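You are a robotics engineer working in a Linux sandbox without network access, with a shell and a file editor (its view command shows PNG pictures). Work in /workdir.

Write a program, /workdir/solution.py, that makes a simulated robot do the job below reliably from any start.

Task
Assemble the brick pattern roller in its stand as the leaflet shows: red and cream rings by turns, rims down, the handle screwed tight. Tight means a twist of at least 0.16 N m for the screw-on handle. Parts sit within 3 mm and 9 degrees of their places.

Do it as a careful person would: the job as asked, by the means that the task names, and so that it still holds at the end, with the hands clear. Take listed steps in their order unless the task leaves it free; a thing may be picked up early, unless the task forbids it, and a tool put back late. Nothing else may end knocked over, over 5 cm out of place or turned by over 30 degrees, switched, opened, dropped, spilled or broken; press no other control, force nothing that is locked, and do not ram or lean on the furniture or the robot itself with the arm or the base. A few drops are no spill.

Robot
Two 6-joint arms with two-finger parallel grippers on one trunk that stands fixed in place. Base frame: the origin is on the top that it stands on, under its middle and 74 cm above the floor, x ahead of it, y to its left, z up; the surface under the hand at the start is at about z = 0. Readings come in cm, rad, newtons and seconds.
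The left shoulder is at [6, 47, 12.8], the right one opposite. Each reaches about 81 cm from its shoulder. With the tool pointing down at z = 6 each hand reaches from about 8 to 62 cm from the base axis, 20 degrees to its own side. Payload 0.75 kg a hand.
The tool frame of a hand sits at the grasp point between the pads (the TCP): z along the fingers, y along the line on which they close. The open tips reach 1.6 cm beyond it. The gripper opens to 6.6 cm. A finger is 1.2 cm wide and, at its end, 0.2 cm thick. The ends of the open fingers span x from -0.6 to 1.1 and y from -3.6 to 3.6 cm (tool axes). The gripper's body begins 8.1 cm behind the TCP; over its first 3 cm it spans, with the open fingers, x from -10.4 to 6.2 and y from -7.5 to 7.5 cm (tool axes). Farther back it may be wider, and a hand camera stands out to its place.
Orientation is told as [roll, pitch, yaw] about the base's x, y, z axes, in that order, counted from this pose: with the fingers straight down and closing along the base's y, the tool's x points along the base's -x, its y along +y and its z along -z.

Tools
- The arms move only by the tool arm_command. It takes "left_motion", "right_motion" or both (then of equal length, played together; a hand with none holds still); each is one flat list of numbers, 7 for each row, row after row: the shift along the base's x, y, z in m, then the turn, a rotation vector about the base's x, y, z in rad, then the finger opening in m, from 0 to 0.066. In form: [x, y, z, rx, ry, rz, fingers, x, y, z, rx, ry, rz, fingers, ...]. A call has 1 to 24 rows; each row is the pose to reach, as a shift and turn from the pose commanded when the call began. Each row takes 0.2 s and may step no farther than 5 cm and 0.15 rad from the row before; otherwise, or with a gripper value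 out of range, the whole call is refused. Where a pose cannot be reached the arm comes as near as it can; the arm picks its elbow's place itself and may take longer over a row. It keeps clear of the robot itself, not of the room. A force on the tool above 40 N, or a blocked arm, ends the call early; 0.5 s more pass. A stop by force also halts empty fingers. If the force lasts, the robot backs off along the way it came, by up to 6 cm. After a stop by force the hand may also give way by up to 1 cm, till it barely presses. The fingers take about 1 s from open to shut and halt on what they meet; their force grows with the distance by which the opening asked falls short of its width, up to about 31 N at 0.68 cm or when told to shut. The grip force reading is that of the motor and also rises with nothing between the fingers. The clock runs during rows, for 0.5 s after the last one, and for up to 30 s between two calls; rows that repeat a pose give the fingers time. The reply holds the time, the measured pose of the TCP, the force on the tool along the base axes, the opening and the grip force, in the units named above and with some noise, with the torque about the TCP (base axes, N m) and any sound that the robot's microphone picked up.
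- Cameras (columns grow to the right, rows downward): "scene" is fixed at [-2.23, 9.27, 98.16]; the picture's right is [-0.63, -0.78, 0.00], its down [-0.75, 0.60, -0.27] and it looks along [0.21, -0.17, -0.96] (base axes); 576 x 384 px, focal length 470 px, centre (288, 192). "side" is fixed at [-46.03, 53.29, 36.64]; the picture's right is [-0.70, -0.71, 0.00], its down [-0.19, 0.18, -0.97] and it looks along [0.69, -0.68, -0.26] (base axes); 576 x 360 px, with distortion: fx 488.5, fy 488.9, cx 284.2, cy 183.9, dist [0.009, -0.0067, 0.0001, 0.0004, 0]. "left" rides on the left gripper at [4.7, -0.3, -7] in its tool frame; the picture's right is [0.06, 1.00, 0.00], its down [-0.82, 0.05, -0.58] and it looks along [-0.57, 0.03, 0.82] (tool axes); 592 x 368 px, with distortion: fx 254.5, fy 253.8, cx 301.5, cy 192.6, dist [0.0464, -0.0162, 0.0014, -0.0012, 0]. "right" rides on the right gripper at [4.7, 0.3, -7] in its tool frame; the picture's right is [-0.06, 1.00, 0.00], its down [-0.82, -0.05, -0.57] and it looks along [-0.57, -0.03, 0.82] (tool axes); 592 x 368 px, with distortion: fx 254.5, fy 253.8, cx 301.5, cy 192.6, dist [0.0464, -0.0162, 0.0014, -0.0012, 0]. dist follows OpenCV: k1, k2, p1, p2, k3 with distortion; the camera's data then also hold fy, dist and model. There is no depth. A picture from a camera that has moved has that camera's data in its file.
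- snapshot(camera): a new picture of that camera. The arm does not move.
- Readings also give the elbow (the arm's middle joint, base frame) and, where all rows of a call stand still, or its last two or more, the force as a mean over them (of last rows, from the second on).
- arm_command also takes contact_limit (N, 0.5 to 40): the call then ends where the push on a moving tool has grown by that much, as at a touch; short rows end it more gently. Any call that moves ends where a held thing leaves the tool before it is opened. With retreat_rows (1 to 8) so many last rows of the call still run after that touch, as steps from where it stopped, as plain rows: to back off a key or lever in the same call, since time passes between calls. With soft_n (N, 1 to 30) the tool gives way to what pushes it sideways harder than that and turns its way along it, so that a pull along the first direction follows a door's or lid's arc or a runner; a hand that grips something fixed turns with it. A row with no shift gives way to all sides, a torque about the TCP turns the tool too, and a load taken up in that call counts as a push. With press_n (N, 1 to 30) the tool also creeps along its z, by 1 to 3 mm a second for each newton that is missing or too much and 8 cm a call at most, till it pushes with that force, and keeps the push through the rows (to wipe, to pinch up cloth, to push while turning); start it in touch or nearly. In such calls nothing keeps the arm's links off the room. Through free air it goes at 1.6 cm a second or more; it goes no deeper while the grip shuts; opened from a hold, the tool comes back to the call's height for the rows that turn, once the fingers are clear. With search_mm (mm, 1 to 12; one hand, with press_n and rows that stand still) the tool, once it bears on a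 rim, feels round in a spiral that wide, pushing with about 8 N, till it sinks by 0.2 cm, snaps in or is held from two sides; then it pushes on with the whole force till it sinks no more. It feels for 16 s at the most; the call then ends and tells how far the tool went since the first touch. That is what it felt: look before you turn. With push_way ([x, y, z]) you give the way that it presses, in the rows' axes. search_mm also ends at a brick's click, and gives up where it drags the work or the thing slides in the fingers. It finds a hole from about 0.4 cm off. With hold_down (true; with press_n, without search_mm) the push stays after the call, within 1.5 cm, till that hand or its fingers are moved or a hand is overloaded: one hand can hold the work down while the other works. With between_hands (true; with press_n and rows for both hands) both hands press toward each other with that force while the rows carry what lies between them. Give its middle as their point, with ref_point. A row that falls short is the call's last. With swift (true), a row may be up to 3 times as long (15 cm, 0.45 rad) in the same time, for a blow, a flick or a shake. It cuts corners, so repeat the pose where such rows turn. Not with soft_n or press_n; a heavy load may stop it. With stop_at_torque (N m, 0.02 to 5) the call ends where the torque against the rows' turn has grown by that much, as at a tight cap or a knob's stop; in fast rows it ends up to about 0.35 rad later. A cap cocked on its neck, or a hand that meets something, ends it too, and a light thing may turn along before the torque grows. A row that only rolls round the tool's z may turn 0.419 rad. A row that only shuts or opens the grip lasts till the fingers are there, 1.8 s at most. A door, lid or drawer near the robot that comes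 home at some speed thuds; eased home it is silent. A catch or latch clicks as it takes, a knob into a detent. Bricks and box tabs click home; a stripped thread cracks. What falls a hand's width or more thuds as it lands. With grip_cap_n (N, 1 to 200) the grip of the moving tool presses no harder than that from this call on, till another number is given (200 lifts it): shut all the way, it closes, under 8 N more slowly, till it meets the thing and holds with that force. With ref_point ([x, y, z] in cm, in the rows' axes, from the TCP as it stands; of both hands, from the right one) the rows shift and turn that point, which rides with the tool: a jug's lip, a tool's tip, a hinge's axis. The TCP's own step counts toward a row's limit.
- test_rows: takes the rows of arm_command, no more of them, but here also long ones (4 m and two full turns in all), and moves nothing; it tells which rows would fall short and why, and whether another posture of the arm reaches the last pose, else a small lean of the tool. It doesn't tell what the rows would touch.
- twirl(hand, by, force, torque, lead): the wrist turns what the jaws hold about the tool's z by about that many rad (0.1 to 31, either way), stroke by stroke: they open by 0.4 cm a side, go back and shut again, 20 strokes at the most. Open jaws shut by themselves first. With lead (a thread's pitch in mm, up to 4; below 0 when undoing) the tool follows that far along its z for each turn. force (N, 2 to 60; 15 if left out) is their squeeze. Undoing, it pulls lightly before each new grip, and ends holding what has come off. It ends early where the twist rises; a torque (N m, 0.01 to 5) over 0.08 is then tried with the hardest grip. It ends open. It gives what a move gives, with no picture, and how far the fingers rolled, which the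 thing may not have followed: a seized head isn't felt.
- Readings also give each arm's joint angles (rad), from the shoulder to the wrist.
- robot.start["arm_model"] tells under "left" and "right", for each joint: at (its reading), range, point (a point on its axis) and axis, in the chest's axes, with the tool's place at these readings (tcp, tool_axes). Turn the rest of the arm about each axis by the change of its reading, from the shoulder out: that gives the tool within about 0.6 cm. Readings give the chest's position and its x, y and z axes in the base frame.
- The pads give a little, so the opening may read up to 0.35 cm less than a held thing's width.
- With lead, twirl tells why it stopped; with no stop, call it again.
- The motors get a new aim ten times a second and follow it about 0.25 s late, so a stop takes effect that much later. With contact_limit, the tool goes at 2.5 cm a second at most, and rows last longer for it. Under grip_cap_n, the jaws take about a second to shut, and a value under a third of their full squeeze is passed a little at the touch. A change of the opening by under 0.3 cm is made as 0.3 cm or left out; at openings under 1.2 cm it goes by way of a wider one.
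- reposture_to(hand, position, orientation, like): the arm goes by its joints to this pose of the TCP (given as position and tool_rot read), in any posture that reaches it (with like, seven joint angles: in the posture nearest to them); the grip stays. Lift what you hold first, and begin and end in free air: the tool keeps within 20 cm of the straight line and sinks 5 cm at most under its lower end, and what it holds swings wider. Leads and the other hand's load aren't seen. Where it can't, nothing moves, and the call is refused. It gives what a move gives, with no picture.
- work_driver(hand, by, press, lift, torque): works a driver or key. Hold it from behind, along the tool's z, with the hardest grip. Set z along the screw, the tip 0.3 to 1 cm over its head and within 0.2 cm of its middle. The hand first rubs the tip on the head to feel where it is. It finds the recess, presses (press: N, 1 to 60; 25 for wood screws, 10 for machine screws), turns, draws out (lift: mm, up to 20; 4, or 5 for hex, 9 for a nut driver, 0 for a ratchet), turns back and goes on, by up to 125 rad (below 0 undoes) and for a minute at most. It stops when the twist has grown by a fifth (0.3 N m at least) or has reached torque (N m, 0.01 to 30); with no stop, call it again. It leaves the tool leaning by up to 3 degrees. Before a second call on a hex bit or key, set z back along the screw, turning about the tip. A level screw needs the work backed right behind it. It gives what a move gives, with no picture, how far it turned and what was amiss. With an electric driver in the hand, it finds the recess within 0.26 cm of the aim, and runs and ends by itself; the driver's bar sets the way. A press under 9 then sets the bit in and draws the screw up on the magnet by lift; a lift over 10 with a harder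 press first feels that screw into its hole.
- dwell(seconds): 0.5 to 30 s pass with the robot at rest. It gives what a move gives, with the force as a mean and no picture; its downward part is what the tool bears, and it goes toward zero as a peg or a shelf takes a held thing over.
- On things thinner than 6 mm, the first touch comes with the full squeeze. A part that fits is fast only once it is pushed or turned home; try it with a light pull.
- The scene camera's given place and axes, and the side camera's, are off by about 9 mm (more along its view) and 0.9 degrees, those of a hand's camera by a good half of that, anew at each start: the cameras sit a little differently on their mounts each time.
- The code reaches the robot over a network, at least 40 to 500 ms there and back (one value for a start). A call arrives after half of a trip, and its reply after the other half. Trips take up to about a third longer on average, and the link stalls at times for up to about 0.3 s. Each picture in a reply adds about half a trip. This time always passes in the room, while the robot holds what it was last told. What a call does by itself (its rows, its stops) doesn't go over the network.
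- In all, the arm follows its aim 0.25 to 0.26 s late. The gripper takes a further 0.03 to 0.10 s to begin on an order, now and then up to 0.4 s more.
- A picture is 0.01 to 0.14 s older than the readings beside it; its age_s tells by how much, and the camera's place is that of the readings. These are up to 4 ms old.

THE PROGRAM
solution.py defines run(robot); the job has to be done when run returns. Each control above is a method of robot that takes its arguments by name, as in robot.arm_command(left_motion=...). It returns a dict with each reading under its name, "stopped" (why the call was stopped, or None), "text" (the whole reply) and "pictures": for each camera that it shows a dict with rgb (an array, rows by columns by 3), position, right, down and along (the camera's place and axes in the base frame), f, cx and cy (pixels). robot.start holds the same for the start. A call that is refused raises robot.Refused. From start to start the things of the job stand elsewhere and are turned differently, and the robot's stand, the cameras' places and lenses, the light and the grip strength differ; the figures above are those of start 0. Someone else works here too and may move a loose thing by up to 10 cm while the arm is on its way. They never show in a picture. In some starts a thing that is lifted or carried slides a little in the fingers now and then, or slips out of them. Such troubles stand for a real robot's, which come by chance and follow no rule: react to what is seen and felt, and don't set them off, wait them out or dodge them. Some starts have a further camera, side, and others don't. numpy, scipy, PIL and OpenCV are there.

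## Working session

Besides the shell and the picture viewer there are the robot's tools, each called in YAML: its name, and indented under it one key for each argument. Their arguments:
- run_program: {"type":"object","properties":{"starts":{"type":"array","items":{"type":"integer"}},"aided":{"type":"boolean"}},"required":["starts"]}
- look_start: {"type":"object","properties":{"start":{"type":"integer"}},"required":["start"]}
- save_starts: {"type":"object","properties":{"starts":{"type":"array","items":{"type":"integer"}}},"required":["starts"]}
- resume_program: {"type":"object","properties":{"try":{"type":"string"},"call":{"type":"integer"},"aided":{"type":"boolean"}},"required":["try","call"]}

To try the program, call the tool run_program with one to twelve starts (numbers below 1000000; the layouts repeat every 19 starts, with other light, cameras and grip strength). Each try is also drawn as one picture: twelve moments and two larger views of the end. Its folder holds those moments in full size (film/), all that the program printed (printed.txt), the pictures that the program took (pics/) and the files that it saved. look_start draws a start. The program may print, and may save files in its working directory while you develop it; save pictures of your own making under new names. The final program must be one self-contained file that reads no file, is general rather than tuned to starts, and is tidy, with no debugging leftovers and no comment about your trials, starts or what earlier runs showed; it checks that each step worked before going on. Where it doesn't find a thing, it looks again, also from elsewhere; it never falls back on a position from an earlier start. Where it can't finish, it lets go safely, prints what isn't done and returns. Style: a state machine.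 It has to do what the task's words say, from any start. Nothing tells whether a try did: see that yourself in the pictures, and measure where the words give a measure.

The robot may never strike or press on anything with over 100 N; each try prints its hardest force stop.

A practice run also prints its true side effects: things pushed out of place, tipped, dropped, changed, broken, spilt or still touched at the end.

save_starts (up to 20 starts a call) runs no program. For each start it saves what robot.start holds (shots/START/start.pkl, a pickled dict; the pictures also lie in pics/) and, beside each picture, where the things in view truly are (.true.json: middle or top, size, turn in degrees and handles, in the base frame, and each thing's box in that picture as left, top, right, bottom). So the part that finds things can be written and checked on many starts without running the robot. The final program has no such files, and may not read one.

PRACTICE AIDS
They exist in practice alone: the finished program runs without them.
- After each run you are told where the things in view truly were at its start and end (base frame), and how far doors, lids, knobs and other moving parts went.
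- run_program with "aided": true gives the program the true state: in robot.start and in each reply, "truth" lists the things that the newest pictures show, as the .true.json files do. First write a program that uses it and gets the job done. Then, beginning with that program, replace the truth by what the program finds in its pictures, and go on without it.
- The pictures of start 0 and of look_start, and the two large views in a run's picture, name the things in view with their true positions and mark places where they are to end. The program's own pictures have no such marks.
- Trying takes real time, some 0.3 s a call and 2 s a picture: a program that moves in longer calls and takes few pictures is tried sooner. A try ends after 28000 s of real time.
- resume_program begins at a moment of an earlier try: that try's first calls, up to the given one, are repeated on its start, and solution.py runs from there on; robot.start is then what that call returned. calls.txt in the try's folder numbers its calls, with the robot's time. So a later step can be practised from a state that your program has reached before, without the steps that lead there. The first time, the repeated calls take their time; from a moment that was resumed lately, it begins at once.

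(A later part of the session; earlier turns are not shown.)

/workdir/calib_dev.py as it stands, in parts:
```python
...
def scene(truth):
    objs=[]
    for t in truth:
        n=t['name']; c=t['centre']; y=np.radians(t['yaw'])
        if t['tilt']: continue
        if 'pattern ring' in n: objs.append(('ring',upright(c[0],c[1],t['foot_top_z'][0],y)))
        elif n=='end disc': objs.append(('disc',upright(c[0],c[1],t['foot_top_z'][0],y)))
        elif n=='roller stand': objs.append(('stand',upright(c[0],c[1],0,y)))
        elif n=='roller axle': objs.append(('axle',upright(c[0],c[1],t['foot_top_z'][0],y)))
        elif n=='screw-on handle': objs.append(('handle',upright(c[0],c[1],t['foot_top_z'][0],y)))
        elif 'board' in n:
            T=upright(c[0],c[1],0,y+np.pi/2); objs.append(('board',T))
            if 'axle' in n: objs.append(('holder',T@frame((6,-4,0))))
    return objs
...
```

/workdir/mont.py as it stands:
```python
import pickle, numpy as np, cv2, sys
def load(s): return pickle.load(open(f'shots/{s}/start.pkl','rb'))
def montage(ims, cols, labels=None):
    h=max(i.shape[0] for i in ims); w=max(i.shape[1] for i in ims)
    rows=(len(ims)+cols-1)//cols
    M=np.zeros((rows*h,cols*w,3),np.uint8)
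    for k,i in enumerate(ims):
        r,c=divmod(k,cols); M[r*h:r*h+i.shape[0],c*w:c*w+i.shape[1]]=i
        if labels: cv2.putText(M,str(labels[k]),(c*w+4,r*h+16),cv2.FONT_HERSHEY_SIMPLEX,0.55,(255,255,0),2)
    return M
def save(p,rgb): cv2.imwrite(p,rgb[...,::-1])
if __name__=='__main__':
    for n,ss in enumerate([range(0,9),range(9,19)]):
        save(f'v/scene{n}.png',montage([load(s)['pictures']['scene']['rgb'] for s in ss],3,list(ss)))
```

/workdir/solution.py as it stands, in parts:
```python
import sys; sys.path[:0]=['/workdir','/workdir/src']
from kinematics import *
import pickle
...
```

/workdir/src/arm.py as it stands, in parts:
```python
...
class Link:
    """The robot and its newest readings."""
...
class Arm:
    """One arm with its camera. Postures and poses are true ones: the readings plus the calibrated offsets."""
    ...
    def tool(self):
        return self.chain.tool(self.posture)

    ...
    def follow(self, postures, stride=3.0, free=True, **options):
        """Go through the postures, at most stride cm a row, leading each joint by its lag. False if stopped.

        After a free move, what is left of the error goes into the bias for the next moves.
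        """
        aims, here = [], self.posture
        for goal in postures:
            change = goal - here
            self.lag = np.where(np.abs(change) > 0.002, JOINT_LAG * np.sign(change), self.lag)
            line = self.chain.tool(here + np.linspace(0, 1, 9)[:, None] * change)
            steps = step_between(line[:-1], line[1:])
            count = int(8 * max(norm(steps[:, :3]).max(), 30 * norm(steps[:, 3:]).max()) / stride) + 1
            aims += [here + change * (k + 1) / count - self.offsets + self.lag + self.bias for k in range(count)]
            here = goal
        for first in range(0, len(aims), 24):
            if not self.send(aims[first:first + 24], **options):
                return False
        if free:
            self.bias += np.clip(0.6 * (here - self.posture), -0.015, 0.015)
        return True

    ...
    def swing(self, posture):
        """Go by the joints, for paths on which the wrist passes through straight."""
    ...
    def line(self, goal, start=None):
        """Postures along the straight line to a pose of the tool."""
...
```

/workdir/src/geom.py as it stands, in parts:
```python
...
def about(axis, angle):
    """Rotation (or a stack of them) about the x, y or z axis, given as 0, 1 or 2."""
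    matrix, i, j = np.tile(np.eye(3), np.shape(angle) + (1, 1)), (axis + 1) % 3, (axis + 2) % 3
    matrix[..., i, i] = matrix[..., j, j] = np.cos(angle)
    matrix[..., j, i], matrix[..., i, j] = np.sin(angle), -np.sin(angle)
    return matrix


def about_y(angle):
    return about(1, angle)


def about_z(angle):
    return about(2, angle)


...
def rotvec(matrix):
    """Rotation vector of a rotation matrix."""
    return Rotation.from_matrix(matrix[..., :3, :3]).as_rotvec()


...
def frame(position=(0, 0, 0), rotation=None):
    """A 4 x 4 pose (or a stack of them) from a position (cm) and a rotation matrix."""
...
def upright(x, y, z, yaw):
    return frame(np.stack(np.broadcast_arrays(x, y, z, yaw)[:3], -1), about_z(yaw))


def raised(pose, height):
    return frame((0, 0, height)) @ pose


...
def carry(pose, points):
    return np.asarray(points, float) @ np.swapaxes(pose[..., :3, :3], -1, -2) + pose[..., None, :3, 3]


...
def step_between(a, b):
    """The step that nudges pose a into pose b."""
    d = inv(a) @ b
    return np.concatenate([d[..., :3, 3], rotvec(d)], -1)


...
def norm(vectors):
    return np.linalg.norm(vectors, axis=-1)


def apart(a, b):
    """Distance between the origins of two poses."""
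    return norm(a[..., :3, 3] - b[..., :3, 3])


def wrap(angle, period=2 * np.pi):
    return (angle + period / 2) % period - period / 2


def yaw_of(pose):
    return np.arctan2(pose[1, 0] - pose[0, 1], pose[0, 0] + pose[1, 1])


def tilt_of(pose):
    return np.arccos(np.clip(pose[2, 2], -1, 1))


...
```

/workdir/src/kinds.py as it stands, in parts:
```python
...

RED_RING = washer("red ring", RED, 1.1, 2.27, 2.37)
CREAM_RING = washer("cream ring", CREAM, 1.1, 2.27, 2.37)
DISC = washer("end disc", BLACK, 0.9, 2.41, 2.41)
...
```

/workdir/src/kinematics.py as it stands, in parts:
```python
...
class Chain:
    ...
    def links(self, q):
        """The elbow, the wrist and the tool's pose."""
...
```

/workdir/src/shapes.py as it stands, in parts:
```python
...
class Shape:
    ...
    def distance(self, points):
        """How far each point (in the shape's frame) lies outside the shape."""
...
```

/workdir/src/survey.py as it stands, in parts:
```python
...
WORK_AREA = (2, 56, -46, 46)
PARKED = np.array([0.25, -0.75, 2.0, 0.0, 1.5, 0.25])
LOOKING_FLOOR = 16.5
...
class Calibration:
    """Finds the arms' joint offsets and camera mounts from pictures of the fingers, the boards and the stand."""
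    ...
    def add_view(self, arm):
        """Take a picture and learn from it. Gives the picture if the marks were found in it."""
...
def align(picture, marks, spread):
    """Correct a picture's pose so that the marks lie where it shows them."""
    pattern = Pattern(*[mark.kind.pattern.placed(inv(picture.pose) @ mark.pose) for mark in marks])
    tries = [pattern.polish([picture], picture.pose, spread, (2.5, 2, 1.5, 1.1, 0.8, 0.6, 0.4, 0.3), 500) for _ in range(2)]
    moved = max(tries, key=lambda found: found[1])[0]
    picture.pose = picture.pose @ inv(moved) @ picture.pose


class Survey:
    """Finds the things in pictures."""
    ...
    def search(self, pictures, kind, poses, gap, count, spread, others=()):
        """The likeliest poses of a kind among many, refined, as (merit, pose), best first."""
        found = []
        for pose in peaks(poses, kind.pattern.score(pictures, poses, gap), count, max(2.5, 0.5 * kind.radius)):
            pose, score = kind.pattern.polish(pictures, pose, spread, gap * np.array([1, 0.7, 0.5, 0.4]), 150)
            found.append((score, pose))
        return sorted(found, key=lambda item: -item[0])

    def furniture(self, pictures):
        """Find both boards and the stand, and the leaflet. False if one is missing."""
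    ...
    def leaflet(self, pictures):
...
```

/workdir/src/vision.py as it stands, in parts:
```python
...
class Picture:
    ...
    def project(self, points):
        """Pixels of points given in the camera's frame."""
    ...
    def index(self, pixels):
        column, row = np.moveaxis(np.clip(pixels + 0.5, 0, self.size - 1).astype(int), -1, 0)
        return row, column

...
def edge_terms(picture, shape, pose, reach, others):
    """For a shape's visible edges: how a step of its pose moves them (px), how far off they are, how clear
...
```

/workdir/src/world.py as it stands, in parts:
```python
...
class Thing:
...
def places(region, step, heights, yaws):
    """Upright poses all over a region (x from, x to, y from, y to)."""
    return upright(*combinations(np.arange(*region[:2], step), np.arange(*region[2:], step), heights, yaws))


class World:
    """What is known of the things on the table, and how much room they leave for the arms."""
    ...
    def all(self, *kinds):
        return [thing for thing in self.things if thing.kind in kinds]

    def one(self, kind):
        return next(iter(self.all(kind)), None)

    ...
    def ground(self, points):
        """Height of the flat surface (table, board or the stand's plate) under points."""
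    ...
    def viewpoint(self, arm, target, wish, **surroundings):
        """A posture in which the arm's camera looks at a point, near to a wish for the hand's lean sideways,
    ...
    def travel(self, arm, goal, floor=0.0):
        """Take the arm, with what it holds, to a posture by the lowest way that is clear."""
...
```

```bash
cd /workdir && cat >> src/survey.py <<'EOF'

    def holder(self, pictures):
        """Find the block that is fixed on one of the boards."""
        poses = [board.pose @ upright(0, 0, 0, turn) @ HOLDER_ON_BOARD for board in self.world.all(BOARD) for turn in (0, np.pi)]
        fits = [fit(pictures, HOLDER.shape, pose, (0.2, 0.2, 0.1, 0.005, 0.005, 0.02)) for pose in poses]
        log('holder', [round(f[1], 2) for f in fits])  # DEV
        self.world.things = [t for t in self.world.things if t.kind is not HOLDER]
        self.world.things.append(Thing(HOLDER, max(fits, key=lambda found: found[1])[0]))

    def resting(self, kind, region):
        """The poses in which a loose part may be at rest in a region."""
        spots = places(region, 0.8, [0], [0])
        spots[:, 2, 3] = self.world.ground(spots[:, :3, 3])
        if kind in WASHERS:
            return spots
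        lying = [(1.6, QUARTER + 0.09, heading) for heading in np.arange(32) * np.pi / 16]
        leaning = [(2.5, tilt, heading) for tilt in (0.55, 0.7, 0.85, 1.0) for heading in np.arange(-3, 4) * 0.15]
        ways = [np.eye(4)] + [frame((0, 0, z), about_z(heading) @ about_y(tilt)) @ frame((0, 0, -2.5))
                              for z, tilt, heading in lying + (leaning if kind is AXLE else [])]
        return np.vstack([spots @ way for way in ways])

    def refine(self, pictures, kind, pose, spread, others=()):
        """Fit a part whose turn about its axis is not known yet. Gives its pose and the support for it."""
        pose = fit(pictures, kind.shape, pose, spread, others)[0]
        turned = [fit(pictures, kind.shape, pose @ upright(0, 0, 0, turn), (0.1, 0.1, 0.1, 0.02, 0.02, 0.2), others, (3, 2, 2))
                  for turn in np.arange(-3, 3) * QUARTER / 6]
        return fit(pictures, kind.shape, max(turned, key=lambda found: found[1])[0], spread, others, (3, 2, 2))[:2]

    def parts(self, pictures, kind, count, region=WORK_AREA):
        """Up to count parts of a kind that lie in a region."""
        poses = self.resting(kind, region)
        inner = carry(poses, [(0, 0, 2.5) if kind not in WASHERS else (1.5, 0, kind.height)])[:, 0]
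        shown = [(p.free[at] * p.colours[at + (int(kind.pattern.rows[0, 8]),)], p.free[at])
                 for p in pictures for at in [p.index(p.project(carry(inv(p.pose), inner)))]]
        suits, seen = np.sum(shown, 0)
        found = []
        for score, pose in self.search(pictures, kind, poses[suits > 0.35 * seen], 0.7, count + 3, (0.4, 0.4, 0.4, 0.08, 0.08, 0)):
            screens = [(t.shape, t.pose) for t in self.world.all(HOLDER, STAND)]
            pose, support = self.refine(pictures, kind, pose, (0.4, 0.4, 0.4, 0.12, 0.12, 0.2), screens)
            found.append((kind.pattern.score(pictures, pose[None], 0.4)[0] + support, pose, support))
        log(kind.name, [(round(m, 2), round(s, 2), p[:3, 3], round(np.degrees(tilt_of(p)))) for m, p, s in found])  # DEV
        things = []
        for merit, pose, _ in sorted(found, key=lambda item: -item[0]):
            if len(things) < count and merit > 0.7 and all(apart(pose, t.pose) > 3 for t in things):
                things.append(Thing(kind, pose))
        return things
EOF
cat > src/job.py <<'EOF'
from survey import *

STEPS = [AXLE, DISC] + 3 * [RED_RING, CREAM_RING] + [DISC, HANDLE]

# Where a hand looks for the calibration: the share of the way from its board to the stand, cm farther ahead,
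# and the hand's lean sideways, lean forward, roll and distance.
CALIBRATION_VIEWS = [(0.2, 0, (0, 0, 0, 30)), (0.2, 0, (0.35, -0.2, 0.9, 27)), (0.0, 12, (0, -0.1, 0, 30)),
                     (0.5, 0, (-0.35, 0.1, -0.9, 29)), (0.9, 0, (0, 0.4, 0, 30)), (0.9, 0, (0.3, 0, -0.7, 27)),
                     (0.6, 0, (-0.3, -0.2, 0.6, 27))]


class Job:
    def __init__(self, robot):
        self.link = Link(robot)
        self.arms = [Arm(self.link, "left"), Arm(self.link, "right")]
        self.world = World(self.arms)
        self.survey = Survey(self.world)

    def park(self, arm):
        return self.world.travel(arm, PARKED, LOOKING_FLOOR)

    def get_bearings(self):
        for arm in self.arms:
            arm.follow(arm.line(raised(arm.tool, 4))) and arm.swing(PARKED)
        scene = self.link.picture("scene")
        if not self.survey.furniture([scene]):
            return None
        calibration, pictures = Calibration(self.world), []
        for arm in self.arms:
            board = min(self.world.all(BOARD), key=lambda t: norm(t.pose[:3, 3] - arm.chain.shoulder))
            for share, ahead, wish in CALIBRATION_VIEWS:
                target = (1 - share) * board.pose[:3, 3] + share * self.world.one(STAND).pose[:3, 3] + (ahead, 0, 0)
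                posture = self.world.viewpoint(arm, target, wish, floor=LOOKING_FLOOR)
                if posture is not None and self.world.travel(arm, posture, LOOKING_FLOOR):
                    pictures.append((arm, arm.reading, calibration.add_view(arm)))
            self.park(arm)
        for arm, reading, picture in pictures:
            if picture:
                picture.pose = arm.chain.tool(reading + arm.offsets) @ arm.mount
        log('calibration', calibration.errors, calibration.values)  # DEV
        align(scene, calibration.marks, (1, 1, 1, 0.015, 0.015, 0.015))
        pictures = [picture for _, _, picture in pictures if picture]
        dump('survey', dict(pictures=pictures, scene=scene, things=[(t.kind.name, t.pose) for t in self.world.things], sightings=calibration.sightings, start=self.link.robot.start))  # DEV
        self.survey.leaflet(pictures + [scene])
        self.survey.holder(pictures)
        for kind in dict.fromkeys(STEPS):
            self.world.things += self.survey.parts(pictures, kind, STEPS.count(kind))
        compare(self)  # DEV


def run(robot):
    Job(robot).get_bearings()
EOF
cat > devtail.py <<'EOF'

# ---------------------------------------------------------------- development tail
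import pickle as _pk, time as _time, traceback as _tb, copy as _copy
np.set_printoptions(precision=3, suppress=True, linewidth=220, legacy='1.25')
_log = open('log.txt', 'w'); _job = [None]; _t0 = _time.time(); _n = [0]
def log(*a):
    j = _job[0]
    print('%.0f' % (j.link.readings['t'] if j else 0), *[str(x).replace('array', '').replace('\n', '') for x in a], file=_log, flush=True)
def _slim(o):
    if isinstance(o, Picture): return dict(PIC=1, rgb=o.rgb, pose=o.pose, free=np.packbits(o.free), f=o.focal[0], fy=o.focal[1], cx=o.centre[0], cy=o.centre[1], dist=o.distortion)
    if isinstance(o, dict): return {k: _slim(v) for k, v in o.items()}
    if isinstance(o, (list, tuple)): return [_slim(v) for v in o]
    return o
def dump(name, obj): _pk.dump(_slim(obj), open(name + '.pkl', 'wb'))
def truth_of(job):
    return getattr(job.link, 'truth', {})
def compare(job, things=None):
    for t in things or job.world.things:
        key = {'red ring': 'red pattern', 'cream ring': 'cream pattern', 'axle': 'roller axle'}.get(t.kind.name, t.kind.name)
        c = carry(t.pose, [(0, 0, t.kind.height / 2)])[0]
        m = [x for x in job.link.shot.get('truth') or [] if key in x['name']] + [x for x in job.link.seen if key in x['name']]
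        if m:
            x = min(m, key=lambda x: norm(x['centre'] - c))
            log('  truth', t.kind.name, c, 'err', np.round(c - x['centre'], 2), 'yaw err %.1f' % np.degrees(wrap(yaw_of(t.pose) - np.radians(x['yaw']), QUARTER)), 'tilt %.1f/%s' % (np.degrees(tilt_of(t.pose)), x['tilt']))
def show(tag, picture, *items):
    im = cv2.resize(((picture.rgb / 255) ** 0.75 * 255).astype(np.uint8), None, fx=2, fy=2, interpolation=cv2.INTER_CUBIC)
    for shape, pose, *others in items:
        picture.drawn = np.zeros((0, 2)); edge_terms(picture, shape, pose, 2, others[0] if others else ())
        for u, v in picture.drawn: cv2.circle(im, (int(2 * u + 1), int(2 * v + 1)), 1, (0, 255, 255), -1)
    _n[0] += 1; cv2.imwrite('o%03d_%s.jpg' % (_n[0], tag.replace(' ', '_')), im[..., ::-1]); log('  pic', _n[0], tag)
_init = Job.__init__
def _init2(self, robot):
    _init(self, robot); _job[0] = self; self.link.seen = list(robot.start.get('truth') or [])
Job.__init__ = _init2
_run = run
def run(robot):
    try: _run(robot)
    except Exception: log(_tb.format_exc().replace('\n', ' | ')); raise
    finally: log('real time %.0f cpu %.0f' % (_time.time() - _t0, _time.process_time()))
EOF
cat > build.py <<'EOF'
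import sys,re
mods=['geom','shapes','vision','kinds','kinematics','arm','world','survey','job']
final='final' in sys.argv
parts=[open('/workdir/src/head.py').read().strip()]
for m in mods:
    lines=[l for l in open(f'/workdir/src/{m}.py').read().split('\n') if not re.match(r'from (%s) import'%'|'.join(mods),l)]
    if final: lines=[l for l in lines if not l.rstrip().endswith('# DEV')]
    parts.append('\n'.join(lines).strip())
s=parts[0]+'\n'+'\n\n\n'.join(parts[1:])+'\n'
s=re.sub(r'\n{4,}','\n\n\n',s)
if not final: s+=open('/workdir/devtail.py').read()
open('/workdir/solution.py','w').write(s)
compile(s,'solution.py','exec'); print(s.count('\n'),'lines')
EOF
echo '"""Assembles the brick pattern roller in its stand."""' > src/head.py; python build.py
```

```text
1090 lines
```

run_program:
  starts: [0,120,134]
  aided: true

```text
start 0: the program crashed; ended at 17 s after 10 calls; force stops 0; side effects: none; picture: runs/009_start0/film.png
truly, at the start (base frame, cm): roller stand middle [17.3, -2.1, 2.5], turned -89.0 degrees; roller axle middle [25.5, -27.5, 8.3], turned -90.0 degrees; end disc middle [11.5, -19.0, 1.3], turned -90.0 degrees; red pattern ring middle [11.0, 21.0, 1.4], turned -90.0 degrees; cream pattern ring middle [17.7, 12.0, 1.4], turned 1.0 degrees; red pattern ring middle [8.7, 13.3, 1.4], turned 76.0 degrees; cream pattern ring middle [28.0, 21.0, 1.4], turned -90.0 degrees; red pattern ring middle [20.9, 24.8, 1.4], turned -85.0 degrees; cream pattern ring middle [26.3, 12.9, 1.4], turned -59.0 degrees; end disc middle [25.5, -19.0, 1.3], turned -90.0 degrees; screw-on handle middle [11.5, -28.0, 3.6], turned -90.0 degrees; roller leaflet middle [46.6, -9.7, 13.3], turned -89.0 degrees; ring parts board middle [19.5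, 16.5, 0.4], turned -90.0 degrees; axle parts board middle [19.5, -23.5, 1.9], turned -90.0 degrees; grey trial tile middle [51.0, -41.5, 0.4], turned -99.0 degrees
truly, at the end (base frame, cm): roller stand middle [17.3, -2.1, 2.5], turned -89.0 degrees; roller axle middle [25.5, -27.5, 8.3], turned -90.0 degrees; end disc middle [11.5, -19.0, 1.3], turned -90.0 degrees; red pattern ring middle [11.0, 21.0, 1.4], turned -90.0 degrees; cream pattern ring middle [17.7, 12.0, 1.4], turned 1.0 degrees; red pattern ring middle [8.7, 13.3, 1.4], turned 76.0 degrees; cream pattern ring middle [28.0, 21.0, 1.4], turned -90.0 degrees; red pattern ring middle [20.9, 24.8, 1.4], turned -85.0 degrees; cream pattern ring middle [26.3, 12.9, 1.4], turned -59.0 degrees; end disc middle [25.5, -19.0, 1.3], turned -90.0 degrees; screw-on handle middle [11.5, -28.0, 3.6], turned -90.0 degrees; ring parts board middle [19.5, 16.5, 0.4], turned -90.0 degrees; axle parts board middle [19.5, -23.5, 1.9], turned -90.0 degrees; grey trial tile middle [51.0, -41.5, 0.4], turned -99.0 degrees; roller leaflet middle [46.6, -9.7, 13.3], turned -89.0 degrees; red trial tile middle [51.0, -58.5, 0.4], turned -84.0 degrees
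Traceback (most recent call last):
  File "solution.py", line 1088, in run
    try: _run(robot)
         ~~~~^^^^^^^
  File "solution.py", line 1051, in run
    Job(robot).get_bearings()
    ~~~~~~~~~~~~~~~~~~~~~~~^^
  File "solution.py", line 1033, in get_bearings
    if posture is not None and self.world.travel(arm, posture, LOOKING_FLOOR):
                               ~~~~~~~~~~~~~~~~~^^^^^^^^^^^^^^^^^^^^^^^^^^^^^
  File "solution.py", line 817, in travel
    return arm.follow(up[1:] + down[::-1])
           ~~~~~~~~~~^^^^^^^^^^^^^^^^^^^^^
  File "solution.py", line 633, in follow
    if not self.send(aims[first:first + 24], **options):
           ~~~~~~~~~^^^^^^^^^^^^^^^^^^^^^^^^^^^^^^^^^^^
  File "solution.py", line 643, in send
    done = self.link.call("arm_command", **{self.side + "_motion": rows.ravel().tolist()}, **options)
  File "solution.py", line 531, in call
    self.readings = getattr(self.robot, control)(**arguments)
                    ~~~~~~~~~~~~~~~~~~~~~~~~~~~~^^^^^^^^^^^^^
Refused: row 1 steps farther than a row can; nothing moved

start 120: the program crashed; ended at 16 s after 10 calls; force stops 0; side effects: none; picture: runs/009_start120/film.png
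truly, at the start (base frame, cm): roller stand middle [17.4, -5.5, 2.5], turned -90.0 degrees; roller axle middle [39.0, -18.1, 6.1], turned 88.0 degrees; end disc middle [33.2, -24.9, 1.1], turned 93.0 degrees; red pattern ring middle [6.2, 21.6, 1.3], turned -157.0 degrees; cream pattern ring middle [18.2, 12.5, 1.4], turned 103.0 degrees; red pattern ring middle [8.0, 12.5, 1.4], turned 171.0 degrees; cream pattern ring middle [28.0, 21.0, 1.4], turned -90.0 degrees; red pattern ring middle [18.4, 24.7, 1.4], turned 6.0 degrees; cream pattern ring middle [30.8, 12.8, 1.4], turned 60.0 degrees; end disc middle [25.5, -19.0, 1.3], turned -90.0 degrees; screw-on handle middle [11.5, -28.0, 3.6], turned -90.0 degrees; roller leaflet middle [47.6, -3.5, 13.3], turned -90.0 degrees; ring parts board middle [19.5, 16.5, 0.4], turned -90.0 degrees; axle parts board middle [19.5, -23.5, 1.9], turned -90.0 degrees; grey trial tile middle [51.0, -41.5, 0.4], turned -99.0 degrees
truly, at the end (base frame, cm): roller stand middle [17.4, -5.5, 2.5], turned -90.0 degrees; roller axle middle [39.0, -18.1, 6.1], turned 88.0 degrees; end disc middle [33.2, -24.9, 1.1], turned 93.0 degrees; red pattern ring middle [6.2, 21.6, 1.3], turned -157.0 degrees; cream pattern ring middle [18.2, 12.5, 1.4], turned 103.0 degrees; red pattern ring middle [8.0, 12.5, 1.4], turned 171.0 degrees; cream pattern ring middle [28.0, 21.0, 1.4], turned -90.0 degrees; red pattern ring middle [18.4, 24.7, 1.4], turned 6.0 degrees; cream pattern ring middle [30.8, 12.8, 1.4], turned 60.0 degrees; end disc middle [25.5, -19.0, 1.3], turned -90.0 degrees; screw-on handle middle [11.5, -28.0, 3.6], turned -90.0 degrees; ring parts board middle [19.5, 16.5, 0.4], turned -90.0 degrees; axle parts board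 middle [19.5, -23.5, 1.9], turned -90.0 degrees; grey trial tile middle [51.0, -41.5, 0.4], turned -99.0 degrees; roller leaflet middle [47.6, -3.5, 13.3], turned -90.0 degrees; red trial tile middle [51.0, -58.5, 0.4], turned -84.0 degrees
Traceback (most recent call last):
  File "solution.py", line 1088, in run
    try: _run(robot)
         ~~~~^^^^^^^
  File "solution.py", line 1051, in run
    Job(robot).get_bearings()
    ~~~~~~~~~~~~~~~~~~~~~~~^^
  File "solution.py", line 1033, in get_bearings
    if posture is not None and self.world.travel(arm, posture, LOOKING_FLOOR):
                               ~~~~~~~~~~~~~~~~~^^^^^^^^^^^^^^^^^^^^^^^^^^^^^
  File "solution.py", line 817, in travel
    return arm.follow(up[1:] + down[::-1])
           ~~~~~~~~~~^^^^^^^^^^^^^^^^^^^^^
  File "solution.py", line 633, in follow
    if not self.send(aims[first:first + 24], **options):
           ~~~~~~~~~^^^^^^^^^^^^^^^^^^^^^^^^^^^^^^^^^^^
  File "solution.py", line 643, in send
    done = self.link.call("arm_command", **{self.side + "_motion": rows.ravel().tolist()}, **options)
  File "solution.py", line 531, in call
    self.readings = getattr(self.robot, control)(**arguments)
                    ~~~~~~~~~~~~~~~~~~~~~~~~~~~~^^^^^^^^^^^^^
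Refused: row 1 steps farther than a row can; nothing moved

start 134: the program crashed; ended at 16 s after 10 calls; force stops 0; side effects: none; picture: runs/009_start134/film.png
truly, at the start (base frame, cm): roller stand middle [17.5, -2.0, 2.5], turned -97.0 degrees; roller axle middle [43.8, -21.1, 1.4], turned -73.0 degrees; end disc middle [11.5, -19.0, 1.3], turned -90.0 degrees; red pattern ring middle [11.2, 22.1, 1.4], turned -90.0 degrees; cream pattern ring middle [18.2, 14.4, 1.4], turned 76.0 degrees; red pattern ring middle [11.1, 13.1, 1.4], turned -90.0 degrees; cream pattern ring middle [31.2, 23.1, 1.4], turned -78.0 degrees; red pattern ring middle [19.7, 22.1, 1.4], turned -90.0 degrees; cream pattern ring middle [33.3, 11.1, 1.2], turned 60.0 degrees; end disc middle [25.5, -19.0, 1.3], turned -90.0 degrees; screw-on handle middle [11.5, -28.0, 3.6], turned -90.0 degrees; roller leaflet middle [48.6, 1.3, 13.3], turned -90.0 degrees; ring parts board middle [19.7, 17.6, 0.4], turned -90.0 degrees; axle parts board middle [19.5, -23.5, 1.9], turned -90.0 degrees; grey trial tile middle [51.0, -41.5, 0.4], turned -99.0 degrees
truly, at the end (base frame, cm): roller stand middle [17.5, -2.0, 2.5], turned -97.0 degrees; roller axle middle [43.8, -21.1, 1.4], turned -73.0 degrees; end disc middle [11.5, -19.0, 1.3], turned -90.0 degrees; red pattern ring middle [11.2, 22.1, 1.4], turned -90.0 degrees; cream pattern ring middle [18.2, 14.4, 1.4], turned 76.0 degrees; red pattern ring middle [11.1, 13.1, 1.4], turned -90.0 degrees; cream pattern ring middle [31.2, 23.1, 1.4], turned -78.0 degrees; red pattern ring middle [19.7, 22.1, 1.4], turned -90.0 degrees; cream pattern ring middle [33.3, 11.1, 1.2], turned 60.0 degrees; end disc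 middle [25.5, -19.0, 1.3], turned -90.0 degrees; screw-on handle middle [11.5, -28.0, 3.6], turned -90.0 degrees; ring parts board middle [19.7, 17.6, 0.4], turned -90.0 degrees; axle parts board middle [19.5, -23.5, 1.9], turned -90.0 degrees; roller leaflet middle [48.6, 1.3, 13.3], turned -90.0 degrees; grey trial tile middle [51.0, -41.5, 0.4], turned -99.0 degrees; red trial tile middle [51.0, -58.5, 0.4], turned -84.0 degrees
Traceback (most recent call last):
  File "solution.py", line 1088, in run
    try: _run(robot)
         ~~~~^^^^^^^
  File "solution.py", line 1051, in run
    Job(robot).get_bearings()
    ~~~~~~~~~~~~~~~~~~~~~~~^^
  File "solution.py", line 1033, in get_bearings
    if posture is not None and self.world.travel(arm, posture, LOOKING_FLOOR):
                               ~~~~~~~~~~~~~~~~~^^^^^^^^^^^^^^^^^^^^^^^^^^^^^
  File "solution.py", line 817, in travel
    return arm.follow(up[1:] + down[::-1])
           ~~~~~~~~~~^^^^^^^^^^^^^^^^^^^^^
  File "solution.py", line 633, in follow
    if not self.send(aims[first:first + 24], **options):
           ~~~~~~~~~^^^^^^^^^^^^^^^^^^^^^^^^^^^^^^^^^^^
  File "solution.py", line 643, in send
    done = self.link.call("arm_command", **{self.side + "_motion": rows.ravel().tolist()}, **options)
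  File "solution.py", line 531, in call
    self.readings = getattr(self.robot, control)(**arguments)
                    ~~~~~~~~~~~~~~~~~~~~~~~~~~~~^^^^^^^^^^^^^
Refused: row 1 steps farther than a row can; nothing moved
```

```bash
cd /workdir && cat runs/009_start0/log.txt | cut -c1-260 | head -20; cat runs/009_start0/calls.txt | cut -c1-200; sed -i "s/except Exception: log(_tb.format_exc().replace('\\\\n', ' | ')); raise/except Exception: print('CRASH', _tb.format_exc()[-500:]); log(_tb.format_exc().replace('\\\\n', ' | '))/" devtail.py; tail -4 devtail.py
```

```text
8 board [(1.42, ([ 19.931, -24.36 ])), (1.27, ([19.24 , 15.473])), (0.75, ([ 11.413, -24.541])), (0.77, ([19.348,  8.316])), (0.7, ([12.557, 15.374]))]
8 stand [(1.41, ([17.324, -3.107])), (1.04, ([17.219, -0.49 ])), (1.07, ([ 7.603, 42.5  ])), (0.71, ([50.477, 17.464])), (0.6, ([12.56 , -2.807]))]
8 leaflet [(2.47, ([ 44.632, -10.246,  12.967])), (1.53, ([ 44.652, -21.361,  13.634])), (1.15, ([63.075, -9.568, 13.293])), (0.97, ([ 64.629, -22.724,  12.468]))]
8 travel left height 0 margin 0.00 least 2.52 [ 1.234 -0.173  1.835 -0.     1.48   0.013]
12   mark left 0 sup 0.82 [-0.112 -0.524 -0.327 -0.003 -0.017 -0.   ]
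12   mark left 1 sup 0.84 [-0.506  0.014 -0.035  0.003 -0.021  0.009]
12   mark left 2 sup 0.71 [-0.168 -0.602 -0.449 -0.015 -0.028  0.001]
12 travel left height 0 margin 0.00 least 1.81 [ 1.445  0.175  1.392 -0.047  1.794  1.155]
16   mark left 0 sup 0.83 [-0.313 -0.385 -0.017 -0.011 -0.009 -0.005]
16   mark left 1 sup 0.85 [-0.429 -0.245 -0.147 -0.003 -0.021  0.002]
16   mark left 2 sup 0.78 [-0.103 -0.566 -0.701 -0.021 -0.048 -0.   ]
16 travel left height 0 margin 0.00 least 2.62 [0.86  0.005 1.596 0.    1.64  0.001]
16 Traceback (most recent call last): |   File "solution.py", line 1088, in run |     try: _run(robot) |          ~~~~^^^^^^^ |   File "solution.py", line 1051, in run |     Job(robot).get_bearings() |     ~~~~~~~~~~~~~~~~~~~~~~~^^ |   File "solution.py", line
16 real time 8 cpu 2
1 1.4 s arm_command
2 3.7 s reposture_to
3 5.3 s arm_command
4 7.5 s reposture_to
5 7.9 s snapshot
6 12.5 s arm_command
7 12.9 s snapshot
8 15.8 s arm_command
9 16.2 s snapshot
def run(robot):
    try: _run(robot)
    except Exception: print('CRASH', _tb.format_exc()[-500:]); log(_tb.format_exc().replace('\n', ' | '))
    finally: log('real time %.0f cpu %.0f' % (_time.time() - _t0, _time.process_time()))
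```

```bash
cd /workdir && python - <<'EOF'
s=open('src/arm.py').read()
s=s.replace('''        for first in range(0, len(aims), 24):
''','''        first = step_between(self.chain.tool(self.aim), self.chain.tool(aims[0]))
        aims[:1] = np.linspace(self.aim, aims[0], int(max(norm(first[:3]) / 4, norm(first[3:]) / 0.12)) + 2)[1:]
        for first in range(0, len(aims), 24):
''').replace('''        first = step_between(self.chain.tool(self.aim), self.chain.tool(aims[0]))
        aims[:1] = np.linspace(self.aim, aims[0], int(max(norm(first[:3]) / 4, norm(first[3:]) / 0.12)) + 2)[1:]''','''        lead = step_between(self.chain.tool(self.aim), self.chain.tool(aims[0]))
        aims[:1] = np.linspace(self.aim, aims[0], int(max(norm(lead[:3]) / 4, norm(lead[3:]) / 0.12)) + 2)[1:]''')
s=s.replace('''        if free:
''','''        log('    miss', self.side, np.round(1000 * (self.posture - here)), 'bias', np.round(1000 * self.bias))  # DEV
        if free:
''')
open('src/arm.py','w').write(s)
EOF
python build.py
```

```text
1093 lines
```

run_program:
  starts: [120]
  aided: true

```text
start 120: the program ran to its end; ended at 69 s after 35 calls; force stops 0; side effects: none; picture: runs/010_start120/film.png
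truly, at the start (base frame, cm): roller stand middle [17.4, -5.5, 2.5], turned -90.0 degrees; roller axle middle [39.0, -18.1, 6.1], turned 88.0 degrees; end disc middle [33.2, -24.9, 1.1], turned 93.0 degrees; red pattern ring middle [6.2, 21.6, 1.3], turned -157.0 degrees; cream pattern ring middle [18.2, 12.5, 1.4], turned 103.0 degrees; red pattern ring middle [8.0, 12.5, 1.4], turned 171.0 degrees; cream pattern ring middle [28.0, 21.0, 1.4], turned -90.0 degrees; red pattern ring middle [18.4, 24.7, 1.4], turned 6.0 degrees; cream pattern ring middle [30.8, 12.8, 1.4], turned 60.0 degrees; end disc middle [25.5, -19.0, 1.3], turned -90.0 degrees; screw-on handle middle [11.5, -28.0, 3.6], turned -90.0 degrees; roller leaflet middle [47.6, -3.5, 13.3], turned -90.0 degrees; ring parts board middle [19.5, 16.5, 0.4], turned -90.0 degrees; axle parts board middle [19.5, -23.5, 1.9], turned -90.0 degrees; grey trial tile middle [51.0, -41.5, 0.4], turned -99.0 degrees
truly, at the end (base frame, cm): roller stand middle [17.4, -5.5, 2.5], turned -90.0 degrees; roller axle middle [39.0, -18.1, 6.1], turned 88.0 degrees; end disc middle [33.2, -24.9, 1.1], turned 93.0 degrees; red pattern ring middle [6.2, 21.6, 1.3], turned -157.0 degrees; cream pattern ring middle [18.2, 12.5, 1.4], turned 103.0 degrees; red pattern ring middle [8.0, 12.5, 1.4], turned 171.0 degrees; cream pattern ring middle [28.0, 21.0, 1.4], turned -90.0 degrees; red pattern ring middle [18.4, 24.7, 1.4], turned 6.0 degrees; cream pattern ring middle [30.8, 12.8, 1.4], turned 60.0 degrees; end disc middle [25.5, -19.0, 1.3], turned -90.0 degrees; screw-on handle middle [11.5, -28.0, 3.6], turned -90.0 degrees; roller leaflet middle [47.6, -3.5, 13.3], turned -90.0 degrees; axle parts board middle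 [19.5, -23.5, 1.9], turned -90.0 degrees; sealed plaster tub middle [48.5, 56.5, 6.4], turned -75.0 degrees; grey trial tile middle [51.0, -41.5, 0.4], turned -99.0 degrees; ring parts board middle [19.5, 16.5, 0.4], turned -90.0 degrees
```

```bash
cd /workdir && grep -v "  mark" runs/010_start120/log.txt | cut -c1-330
```

```text
1     miss left [ 2.  2. -1. -2. -3. -0.] bias [0. 0. 0. 0. 0. 0.]
5     miss right [ 0.  5. -5.  0.  4.  2.] bias [0. 0. 0. 0. 0. 0.]
7 board [(1.29, ([ 17.131, -22.106])), (1.24, ([17.621, 17.165])), (0.71, ([17.058, 10.193])), (0.8, ([ 1.122, 17.219])), (0.62, ([  6.183, -21.967]))]
7 stand [(1.31, ([14.975, -4.613])), (1.22, ([14.98 , -4.872])), (0.71, ([ 37.164, -17.207])), (0.59, ([47.91, 26.55])), (0.57, ([38.01 , -9.696]))]
7 leaflet [(2.33, ([44.022, -2.928, 11.412])), (1.45, ([62.604, -0.16 , 13.497])), (1.09, ([ 52.918, -10.661,  13.52 ])), (1.05, ([ 60.086, -36.245,  13.173]))]
7 travel left height 0 margin 0.00 least 2.51 [ 1.269 -0.222  1.885 -0.     1.479  0.012]
12     miss left [-4.  9. 10.  0. -2. -5.] bias [0. 0. 0. 0. 0. 0.]
12 travel left height 0 margin 0.00 least 1.93 [ 1.442  0.213  1.366 -0.047  1.781  1.152]
15     miss left [ -88. -231.  284.    1. -158. -640.] bias [ 3. -6. -6.  0.  1.  3.]
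15 travel left height 0 margin 0.00 least 2.78 [0.855 0.022 1.598 0.002 1.622 0.023]
18     miss left [-189.  -71.   86.   83.  -13. -736.] bias [ 18.   9. -21.  -1.  16.  18.]
18 travel left height 0 margin 0.00 least 0.62 [ 0.725  0.093  1.612  0.351  1.536 -1.456]
22     miss left [-128.   59.  -47.   -3.  187. -663.] bias [ 33.  24. -36. -16.  24.  33.]
22 travel left height 0 margin 0.00 least 0.12 [ 1.365 -0.051  1.672 -0.005  1.321  0.024]
28     miss left [-141. -151.  164.  147.   -2. -734.] bias [ 48.   9. -21. -14.   9.  48.]
28 travel left height 0 margin 0.00 least 3.22 [ 1.296  0.344  1.146 -0.05   1.649 -0.747]
31     miss left [ -71.  -93.  155.   76.   13. -623.] bias [ 63.  24. -36. -29.  11.  63.]
31 travel left height 0 margin 0.00 least 2.38 [1.118 0.482 0.934 0.279 1.965 0.485]
37     miss left [ -49. -169.  293.   -3. -147. -618.] bias [ 78.  39. -51. -44.   3.  78.]
37 travel left height 0 margin 0.00 least 2.69 [ 0.25 -0.75  2.    0.    1.5   0.25]
42     miss left [-443.   93.  -71.  254.   46. -977.] bias [ 93.  54. -66. -42.  18.  93.]
42 travel right height 0 margin 0.00 least 2.47 [ 1.165 -0.406  2.048  0.     1.5    0.016]
46     miss right [ 3.  8. 10.  0. -3.  1.] bias [0. 0. 0. 0. 0. 0.]
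46 travel right height 0 margin 0.00 least 1.78 [ 0.868 -0.027  1.658  0.04   1.73  -1.184]
50     miss right [-2.  7.  0.  3.  3.  1.] bias [-2. -5. -6. -0.  2. -1.]
50 travel right height 0 margin 0.00 least 2.72 [ 0.774 -0.14   1.78   0.001  1.601  0.013]
54     miss right [-2.  3. -2. -1.  6. -7.] bias [-1. -9. -6. -2.  0. -1.]
54 travel right height 36 margin -0.37 least 0.52 [ 1.891 -0.075  1.819 -0.334  1.547  1.601]
57     miss right [-551.  -29.  -18.  167.   28. -788.] bias [  0. -11.  -5.  -1.  -3.   3.]
57 travel right height 0 margin 0.00 least 0.96 [ 1.312 -0.675  2.32  -0.015  1.097  0.039]
61     miss right [-539.  323. -264.   45.  160. -768.] bias [ 15.   4.   6. -16. -18.  18.]
61 travel right height 0 margin 0.00 least 0.79 [1.069 0.019 1.592 0.294 1.593 0.491]
65     miss right [-285.  391. -499.  -65.  429. -491.] bias [ 30. -11.  21. -31. -33.  33.]
65 travel right height 0 margin 0.00 least 2.41 [ 1.451  0.111  1.477 -0.247  1.816 -0.37 ]
67     miss right [-695.  489. -694.  392.  398.  221.] bias [ 45. -26.  36. -16. -48.  48.]
67 travel right height 36 margin -0.08 least 3.52 [ 0.25 -0.75  2.    0.    1.5   0.25]
69     miss right [  500.  1351. -1225.   148.   721.  -401.] bias [ 60. -41.  51. -31. -63.  33.]
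69 calibration [0.561 4.952 4.92  4.51  0.756 3.669 4.986 6.044 0.756 2.127 6.977 3.568 0.512 1.789 6.068 3.264 0.581 5.373 5.346 0.401 4.328 3.663 5.565 0.618 2.603 4.769 6.098 0.679 1.464 2.523 4.83  0.93  2.003 4.128 4.218 0.456 1.504 3.256 0.473 1.08  8.449 0.496 1.018 4.695 4.755 0.651 1.232 4.061 6.784 0.595 2.799 3.238 7.
69 leaflet [(2.24, ([45.78 , -3.954, 13.412])), (1.77, ([45.533, 10.129, 13.76 ])), (1.57, ([ 45.289, -15.429,  13.656])), (1.19, ([46.692, 27.165, 13.882]))]
69 holder [0.4, 0.1, 0.16, 0.13]
69 axle [(1.31, 0.55, ([ 33.499, -18.219,   0.38 ]), 42), (1.09, 0.38, ([ 32.644, -17.937,   0.625]), 53), (0.83, 0.25, ([ 32.98 , -21.087,   2.025]), 97), (0.73, 0.27, ([  8.577, -27.743,   2.884]), 102)]
69 end disc [(1.3, 0.53, ([ 25.094, -19.013,   0.583]), 8), (1.25, 0.55, ([ 32.482, -25.102,   0.609]), 15), (0.87, 0.31, ([ 3.421, 39.453, -0.505]), 20), (0.67, 0.29, ([11.013, 39.188,  0.172]), 6), (0.85, 0.38, ([ 12.924, -42.566,  -0.176]), 11)]
69 red ring [(1.39, 0.54, ([18.873, 24.774,  0.682]), 1), (1.25, 0.51, ([ 8.128, 12.691,  0.934]), 4), (1.39, 0.54, ([18.878, 24.777,  0.681]), 1), (1.09, 0.39, ([ 6.668, 21.848,  0.536]), 11), (0.8, 0.3, ([ 8.409, 13.447,  0.2  ]), 11), (1.03, 0.49, ([ 5.531, 22.737, -1.045]), 15)]
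69 cream ring [(1.41, 0.53, ([18.413, 12.454,  0.78 ]), 3), (1.47, 0.59, ([31.192, 12.366,  0.595]), 3), (1.47, 0.59, ([28.656, 20.746,  0.749]), 3), (0.71, 0.25, ([ 13.666, -34.724,   0.579]), 16), (0.8, 0.37, ([56.27 , 38.388,  0.012]), 7), (0.81, 0.34, ([54.991,  2.415,  0.263]), 26)]
69 handle [(1.05, 0.39, ([ 38.499, -17.827,   2.822]), 101), (1.17, 0.51, ([ 10.801, -28.03 ,   0.587]), 5), (0.89, 0.27, ([ 22.75 , -31.27 ,   1.709]), 71), (0.81, 0.23, ([ 26.644, -31.27 ,   2.104]), 78)]
69   truth board [ 18.986 -23.456   0.191] err [-0.51  0.04 -1.71] yaw err -1.3 tilt 0.0/0
69   truth board [20.53  16.455  0.218] err [ 1.03 -0.04 -0.18] yaw err -1.6 tilt 0.1/0
69   truth stand [17.691 -6.228  2.572] err [ 0.29 -0.73  0.07] yaw err -1.0 tilt 0.1/0
69   truth leaflet [45.78  -3.954 13.412] err [-1.82 -0.45  0.11] yaw err -0.7 tilt 58.6/0
69   truth axle [ 38.382 -18.512   5.798] err [-0.62 -0.41 -0.3 ] yaw err -0.9 tilt 42.1/43
69   truth end disc [ 25.116 -19.071   1.029] err [-0.38 -0.07 -0.27] yaw err -1.1 tilt 7.9/0
69   truth end disc [ 32.601 -25.117   1.043] err [-0.6  -0.22 -0.06] yaw err -2.2 tilt 15.5/15
69   truth red ring [18.875 24.761  1.231] err [ 0.47  0.06 -0.17] yaw err 0.8 tilt 1.4/0
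69   truth red ring [ 8.166 12.674  1.483] err [0.17 0.17 0.08] yaw err -1.4 tilt 4.3/0
69   truth red ring [ 6.611 21.932  1.077] err [ 0.41  0.33 -0.22] yaw err -12.1 tilt 10.7/19
69   truth cream ring [31.177 12.387  1.145] err [ 0.38 -0.41 -0.26] yaw err -0.5 tilt 2.7/0
69   truth cream ring [28.627 20.75   1.298] err [ 0.63 -0.25 -0.1 ] yaw err 0.3 tilt 3.0/0
69   truth cream ring [18.441 12.446  1.329] err [ 0.24 -0.05 -0.07] yaw err -1.9 tilt 3.1/0
69   truth handle [ 10.858 -27.81    3.328] err [-0.64  0.19 -0.27] yaw err -2.4 tilt 4.7/0
69 real time 49 cpu 28
```

```bash
cd /workdir && cat >> devtail.py <<'EOF'
_call = Link.call
def _call2(self, control, **k):
    r = _call(self, control, **k)
    extra = [l for l in self.readings['text'].split('\n') if l.strip() and not l.startswith(('t:', 'left_', 'right_', 'chest'))]
    if extra: log('  TEXT', control, ' / '.join(extra)[:600])
    return r
Link.call = _call2
EOF
python build.py
```

```text
1100 lines
```

run_program:
  starts: [120]
  aided: true

```text
start 120: the program ran to its end; ended at 68 s after 35 calls; force stops 0; side effects: none; picture: runs/011_start120/film.png
truly, at the start (base frame, cm): roller stand middle [17.4, -5.5, 2.5], turned -90.0 degrees; roller axle middle [39.0, -18.1, 6.1], turned 88.0 degrees; end disc middle [33.2, -24.9, 1.1], turned 93.0 degrees; red pattern ring middle [6.2, 21.6, 1.3], turned -157.0 degrees; cream pattern ring middle [18.2, 12.5, 1.4], turned 103.0 degrees; red pattern ring middle [8.0, 12.5, 1.4], turned 171.0 degrees; cream pattern ring middle [28.0, 21.0, 1.4], turned -90.0 degrees; red pattern ring middle [18.4, 24.7, 1.4], turned 6.0 degrees; cream pattern ring middle [30.8, 12.8, 1.4], turned 60.0 degrees; end disc middle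 [25.5, -19.0, 1.3], turned -90.0 degrees; screw-on handle middle [11.5, -28.0, 3.6], turned -90.0 degrees; roller leaflet middle [47.6, -3.5, 13.3], turned -90.0 degrees; ring parts board middle [19.5, 16.5, 0.4], turned -90.0 degrees; axle parts board middle [19.5, -23.5, 1.9], turned -90.0 degrees; grey trial tile middle [51.0, -41.5, 0.4], turned -99.0 degrees
truly, at the end (base frame, cm): roller stand middle [17.4, -5.5, 2.5], turned -90.0 degrees; roller axle middle [39.0, -18.1, 6.1], turned 88.0 degrees; end disc middle [33.2, -24.9, 1.1], turned 93.0 degrees; red pattern ring middle [6.2, 21.6, 1.3], turned -157.0 degrees; cream pattern ring middle [18.2, 12.5, 1.4], turned 103.0 degrees; red pattern ring middle [8.0, 12.5, 1.4], turned 171.0 degrees; cream pattern ring middle [28.0, 21.0, 1.4], turned -90.0 degrees; red pattern ring middle [18.4, 24.7, 1.4], turned 6.0 degrees; cream pattern ring middle [30.8, 12.8, 1.4], turned 60.0 degrees; end disc middle [25.5, -19.0, 1.3], turned -90.0 degrees; screw-on handle middle [11.5, -28.0, 3.6], turned -90.0 degrees; roller leaflet middle [47.6, -3.5, 13.3], turned -90.0 degrees; axle parts board middle [19.5, -23.5, 1.9], turned -90.0 degrees; sealed plaster tub middle [48.5, 56.5, 6.4], turned -75.0 degrees; grey trial tile middle [51.0, -41.5, 0.4], turned -99.0 degrees; ring parts board middle [19.5, 16.5, 0.4], turned -90.0 degrees
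```

```bash
cd /workdir && grep -A1 "TEXT" runs/011_start120/log.txt | cut -c1-700 | head -12
```

```text
1   TEXT arm_command left joints allow a turn about the tool's z of: [3.84, -2.094]
1     miss left [ 2.  2. -1. -2. -3. -0.] bias [0. 0. 0. 0. 0. 0.]
5   TEXT arm_command right joints allow a turn about the tool's z of: [2.269, -3.665]
5     miss right [ 0.  5. -5.  0.  4.  2.] bias [0. 0. 0. 0. 0. 0.]
--
12   TEXT arm_command left joints allow a turn about the tool's z of: [2.967, -2.967]
12     miss left [-2.  9.  9.  0.  1.  4.] bias [0. 0. 0. 0. 0. 0.]
--
15   TEXT arm_command left hand out of reach, approached as far as the arm can: row 6 (row 6: the arm would meet the robot's body; short by 0.6 cm and 0.052 rad) / left joints allow a turn about the tool's z of: [3.491, -2.443]
15     miss left [ -74. -218.  273.  -10. -158. -598.] bias [ 1. -6. -6.  0. -0. -2.]
--
18   TEXT arm_command left joints allow a turn about the tool's z of: [2.443, -3.491]
```

```bash
cd /workdir && grep "TEXT" runs/011_start120/log.txt | grep -v "TEXT arm_command \(left\|right\) joints allow" | cut -c1-220; python - <<'EOF'
import sys; sys.path.insert(0,'/workdir/src')
from world import *
from mont import *
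np.set_printoptions(precision=1,suppress=True,linewidth=170)
class R: pass
r=R(); r.start=load(120); L=Link(r); A=Arm(L,'left')
q0=np.array([1.269,-0.222,1.885,0,1.479,0.012]); q1=np.array([1.442,0.213,1.366,-0.047,1.781,1.152])
for k in (5,6,7,12):
    e,w,T=A.chain.links(q0+(q1-q0)*k/12); print(k,e,w,T[:3,3],carry(T,[(-10.4,0,-10),(6,0,-10),(0,7.5,-10),(0,-7.5,-10)]).ravel())
EOF
```

```text
15   TEXT arm_command left hand out of reach, approached as far as the arm can: row 6 (row 6: the arm would meet the robot's body; short by 0.6 cm and 0.052 rad) / left joints allow a turn about the tool's z of: [3.491, 
56   TEXT arm_command right hand out of reach, approached as far as the arm can: row 6 (row 6: the arm would meet the robot's body; short by 2.9 cm and 0.07 rad) / right joints allow a turn about the tool's z of: [2.269,
66   TEXT arm_command right hand out of reach, approached as far as the arm can: row 2 (row 2: joint 5 at its end (1 is at the shoulder); short by 1.9 cm and 0.07 rad) / right joints allow a turn about the tool's z of: [
68   TEXT arm_command right hand out of reach, approached as far as the arm can: row 1 (row 1: joint 5 at its end (1 is at the shoulder); short by 1.9 cm and 0.105 rad) / right joints allow a turn about the tool's z of: 
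5 [ 7.1 42.4 43. ] [13.9 13.3 41.3] [13.9 15.1 21.4] [20.7  6.4 30.6  9.9 18.7 31.8 19.5 19.1 31.8  8.2  9.3 30.9]
6 [ 7.2 41.3 42.8] [13.6 12.1 41.3] [13.6 14.3 21.5] [21.1  6.  30.6  9.3 17.3 31.9 18.9 18.5 32.   8.4  7.8 30.8]
7 [ 7.4 40.3 42.6] [13.4 10.9 41.3] [13.4 13.5 21.5] [21.4  5.6 30.6  8.7 16.  31.9 18.2 17.9 32.2  8.6  6.5 30.7]
12 [ 7.6 35.  40.9] [11.4  5.2 40.6] [11.8  9.6 21.1] [21.6  4.5 30.4  5.8  9.1 31.2 13.7 14.4 32.5  9.5  0.4 29.3]
```

```bash
cd /workdir && cat > solution.py <<'EOF'
import sys; sys.path[:0]=['/workdir','/workdir/src']
from job import *
import pickle,re
def run(robot):
    J=Job(robot); rng=np.random.default_rng(0); out=[]; L,R=J.arms
    R.follow(R.line(raised(R.tool,4))); R.swing(PARKED)
    L.swing(L.chain.posture(frame((28,22,22),about_z(-0.8)@DOWNWARD),L.posture))
    o=L.chain.tool(L.aim)
    for i in range(260):
        if i<170:
            end=np.array([rng.uniform(-2,8),rng.uniform(-6,8),rng.uniform(4,30)]); a=rng.uniform(0,1.7); d=np.array([np.cos(a),np.sin(a),0])
            Rm=about_z(-1.3)@about(0,rng.uniform(-.4,.4))@about_y(-rng.uniform(0,.7))@about_z(rng.uniform(-1.6,1.6))@DOWNWARD
        else:
            end=np.array([6,47,rng.uniform(2,20)]); a=rng.uniform(-1.7,0); d=np.array([np.cos(a),np.sin(a),0])
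            Rm=about_z(a)@about(0,rng.uniform(-.4,.4))@about_y(-rng.uniform(-.3,.6))@about_z(rng.uniform(-1.6,1.6))@DOWNWARD
        P=frame(end+np.outer(np.arange(27,3,-1.),d),Rm)
        rows=np.column_stack([(P[:,:3,3]-o[:3,3])/100,rotvec(P[:,:3,:3]@o[:3,:3].T),np.full(24,.066)])
        try: r=robot.test_rows(left_motion=rows.ravel().tolist()); out.append((P,r['text']))
        except robot.Refused as e: out.append((P,'REF '+str(e)))
    pickle.dump((out,robot.start,J.link.readings['t']),open('probe.pkl','wb'))
    print(r.keys(),out[0][1][:700])
EOF
```

```text
(no output)
```

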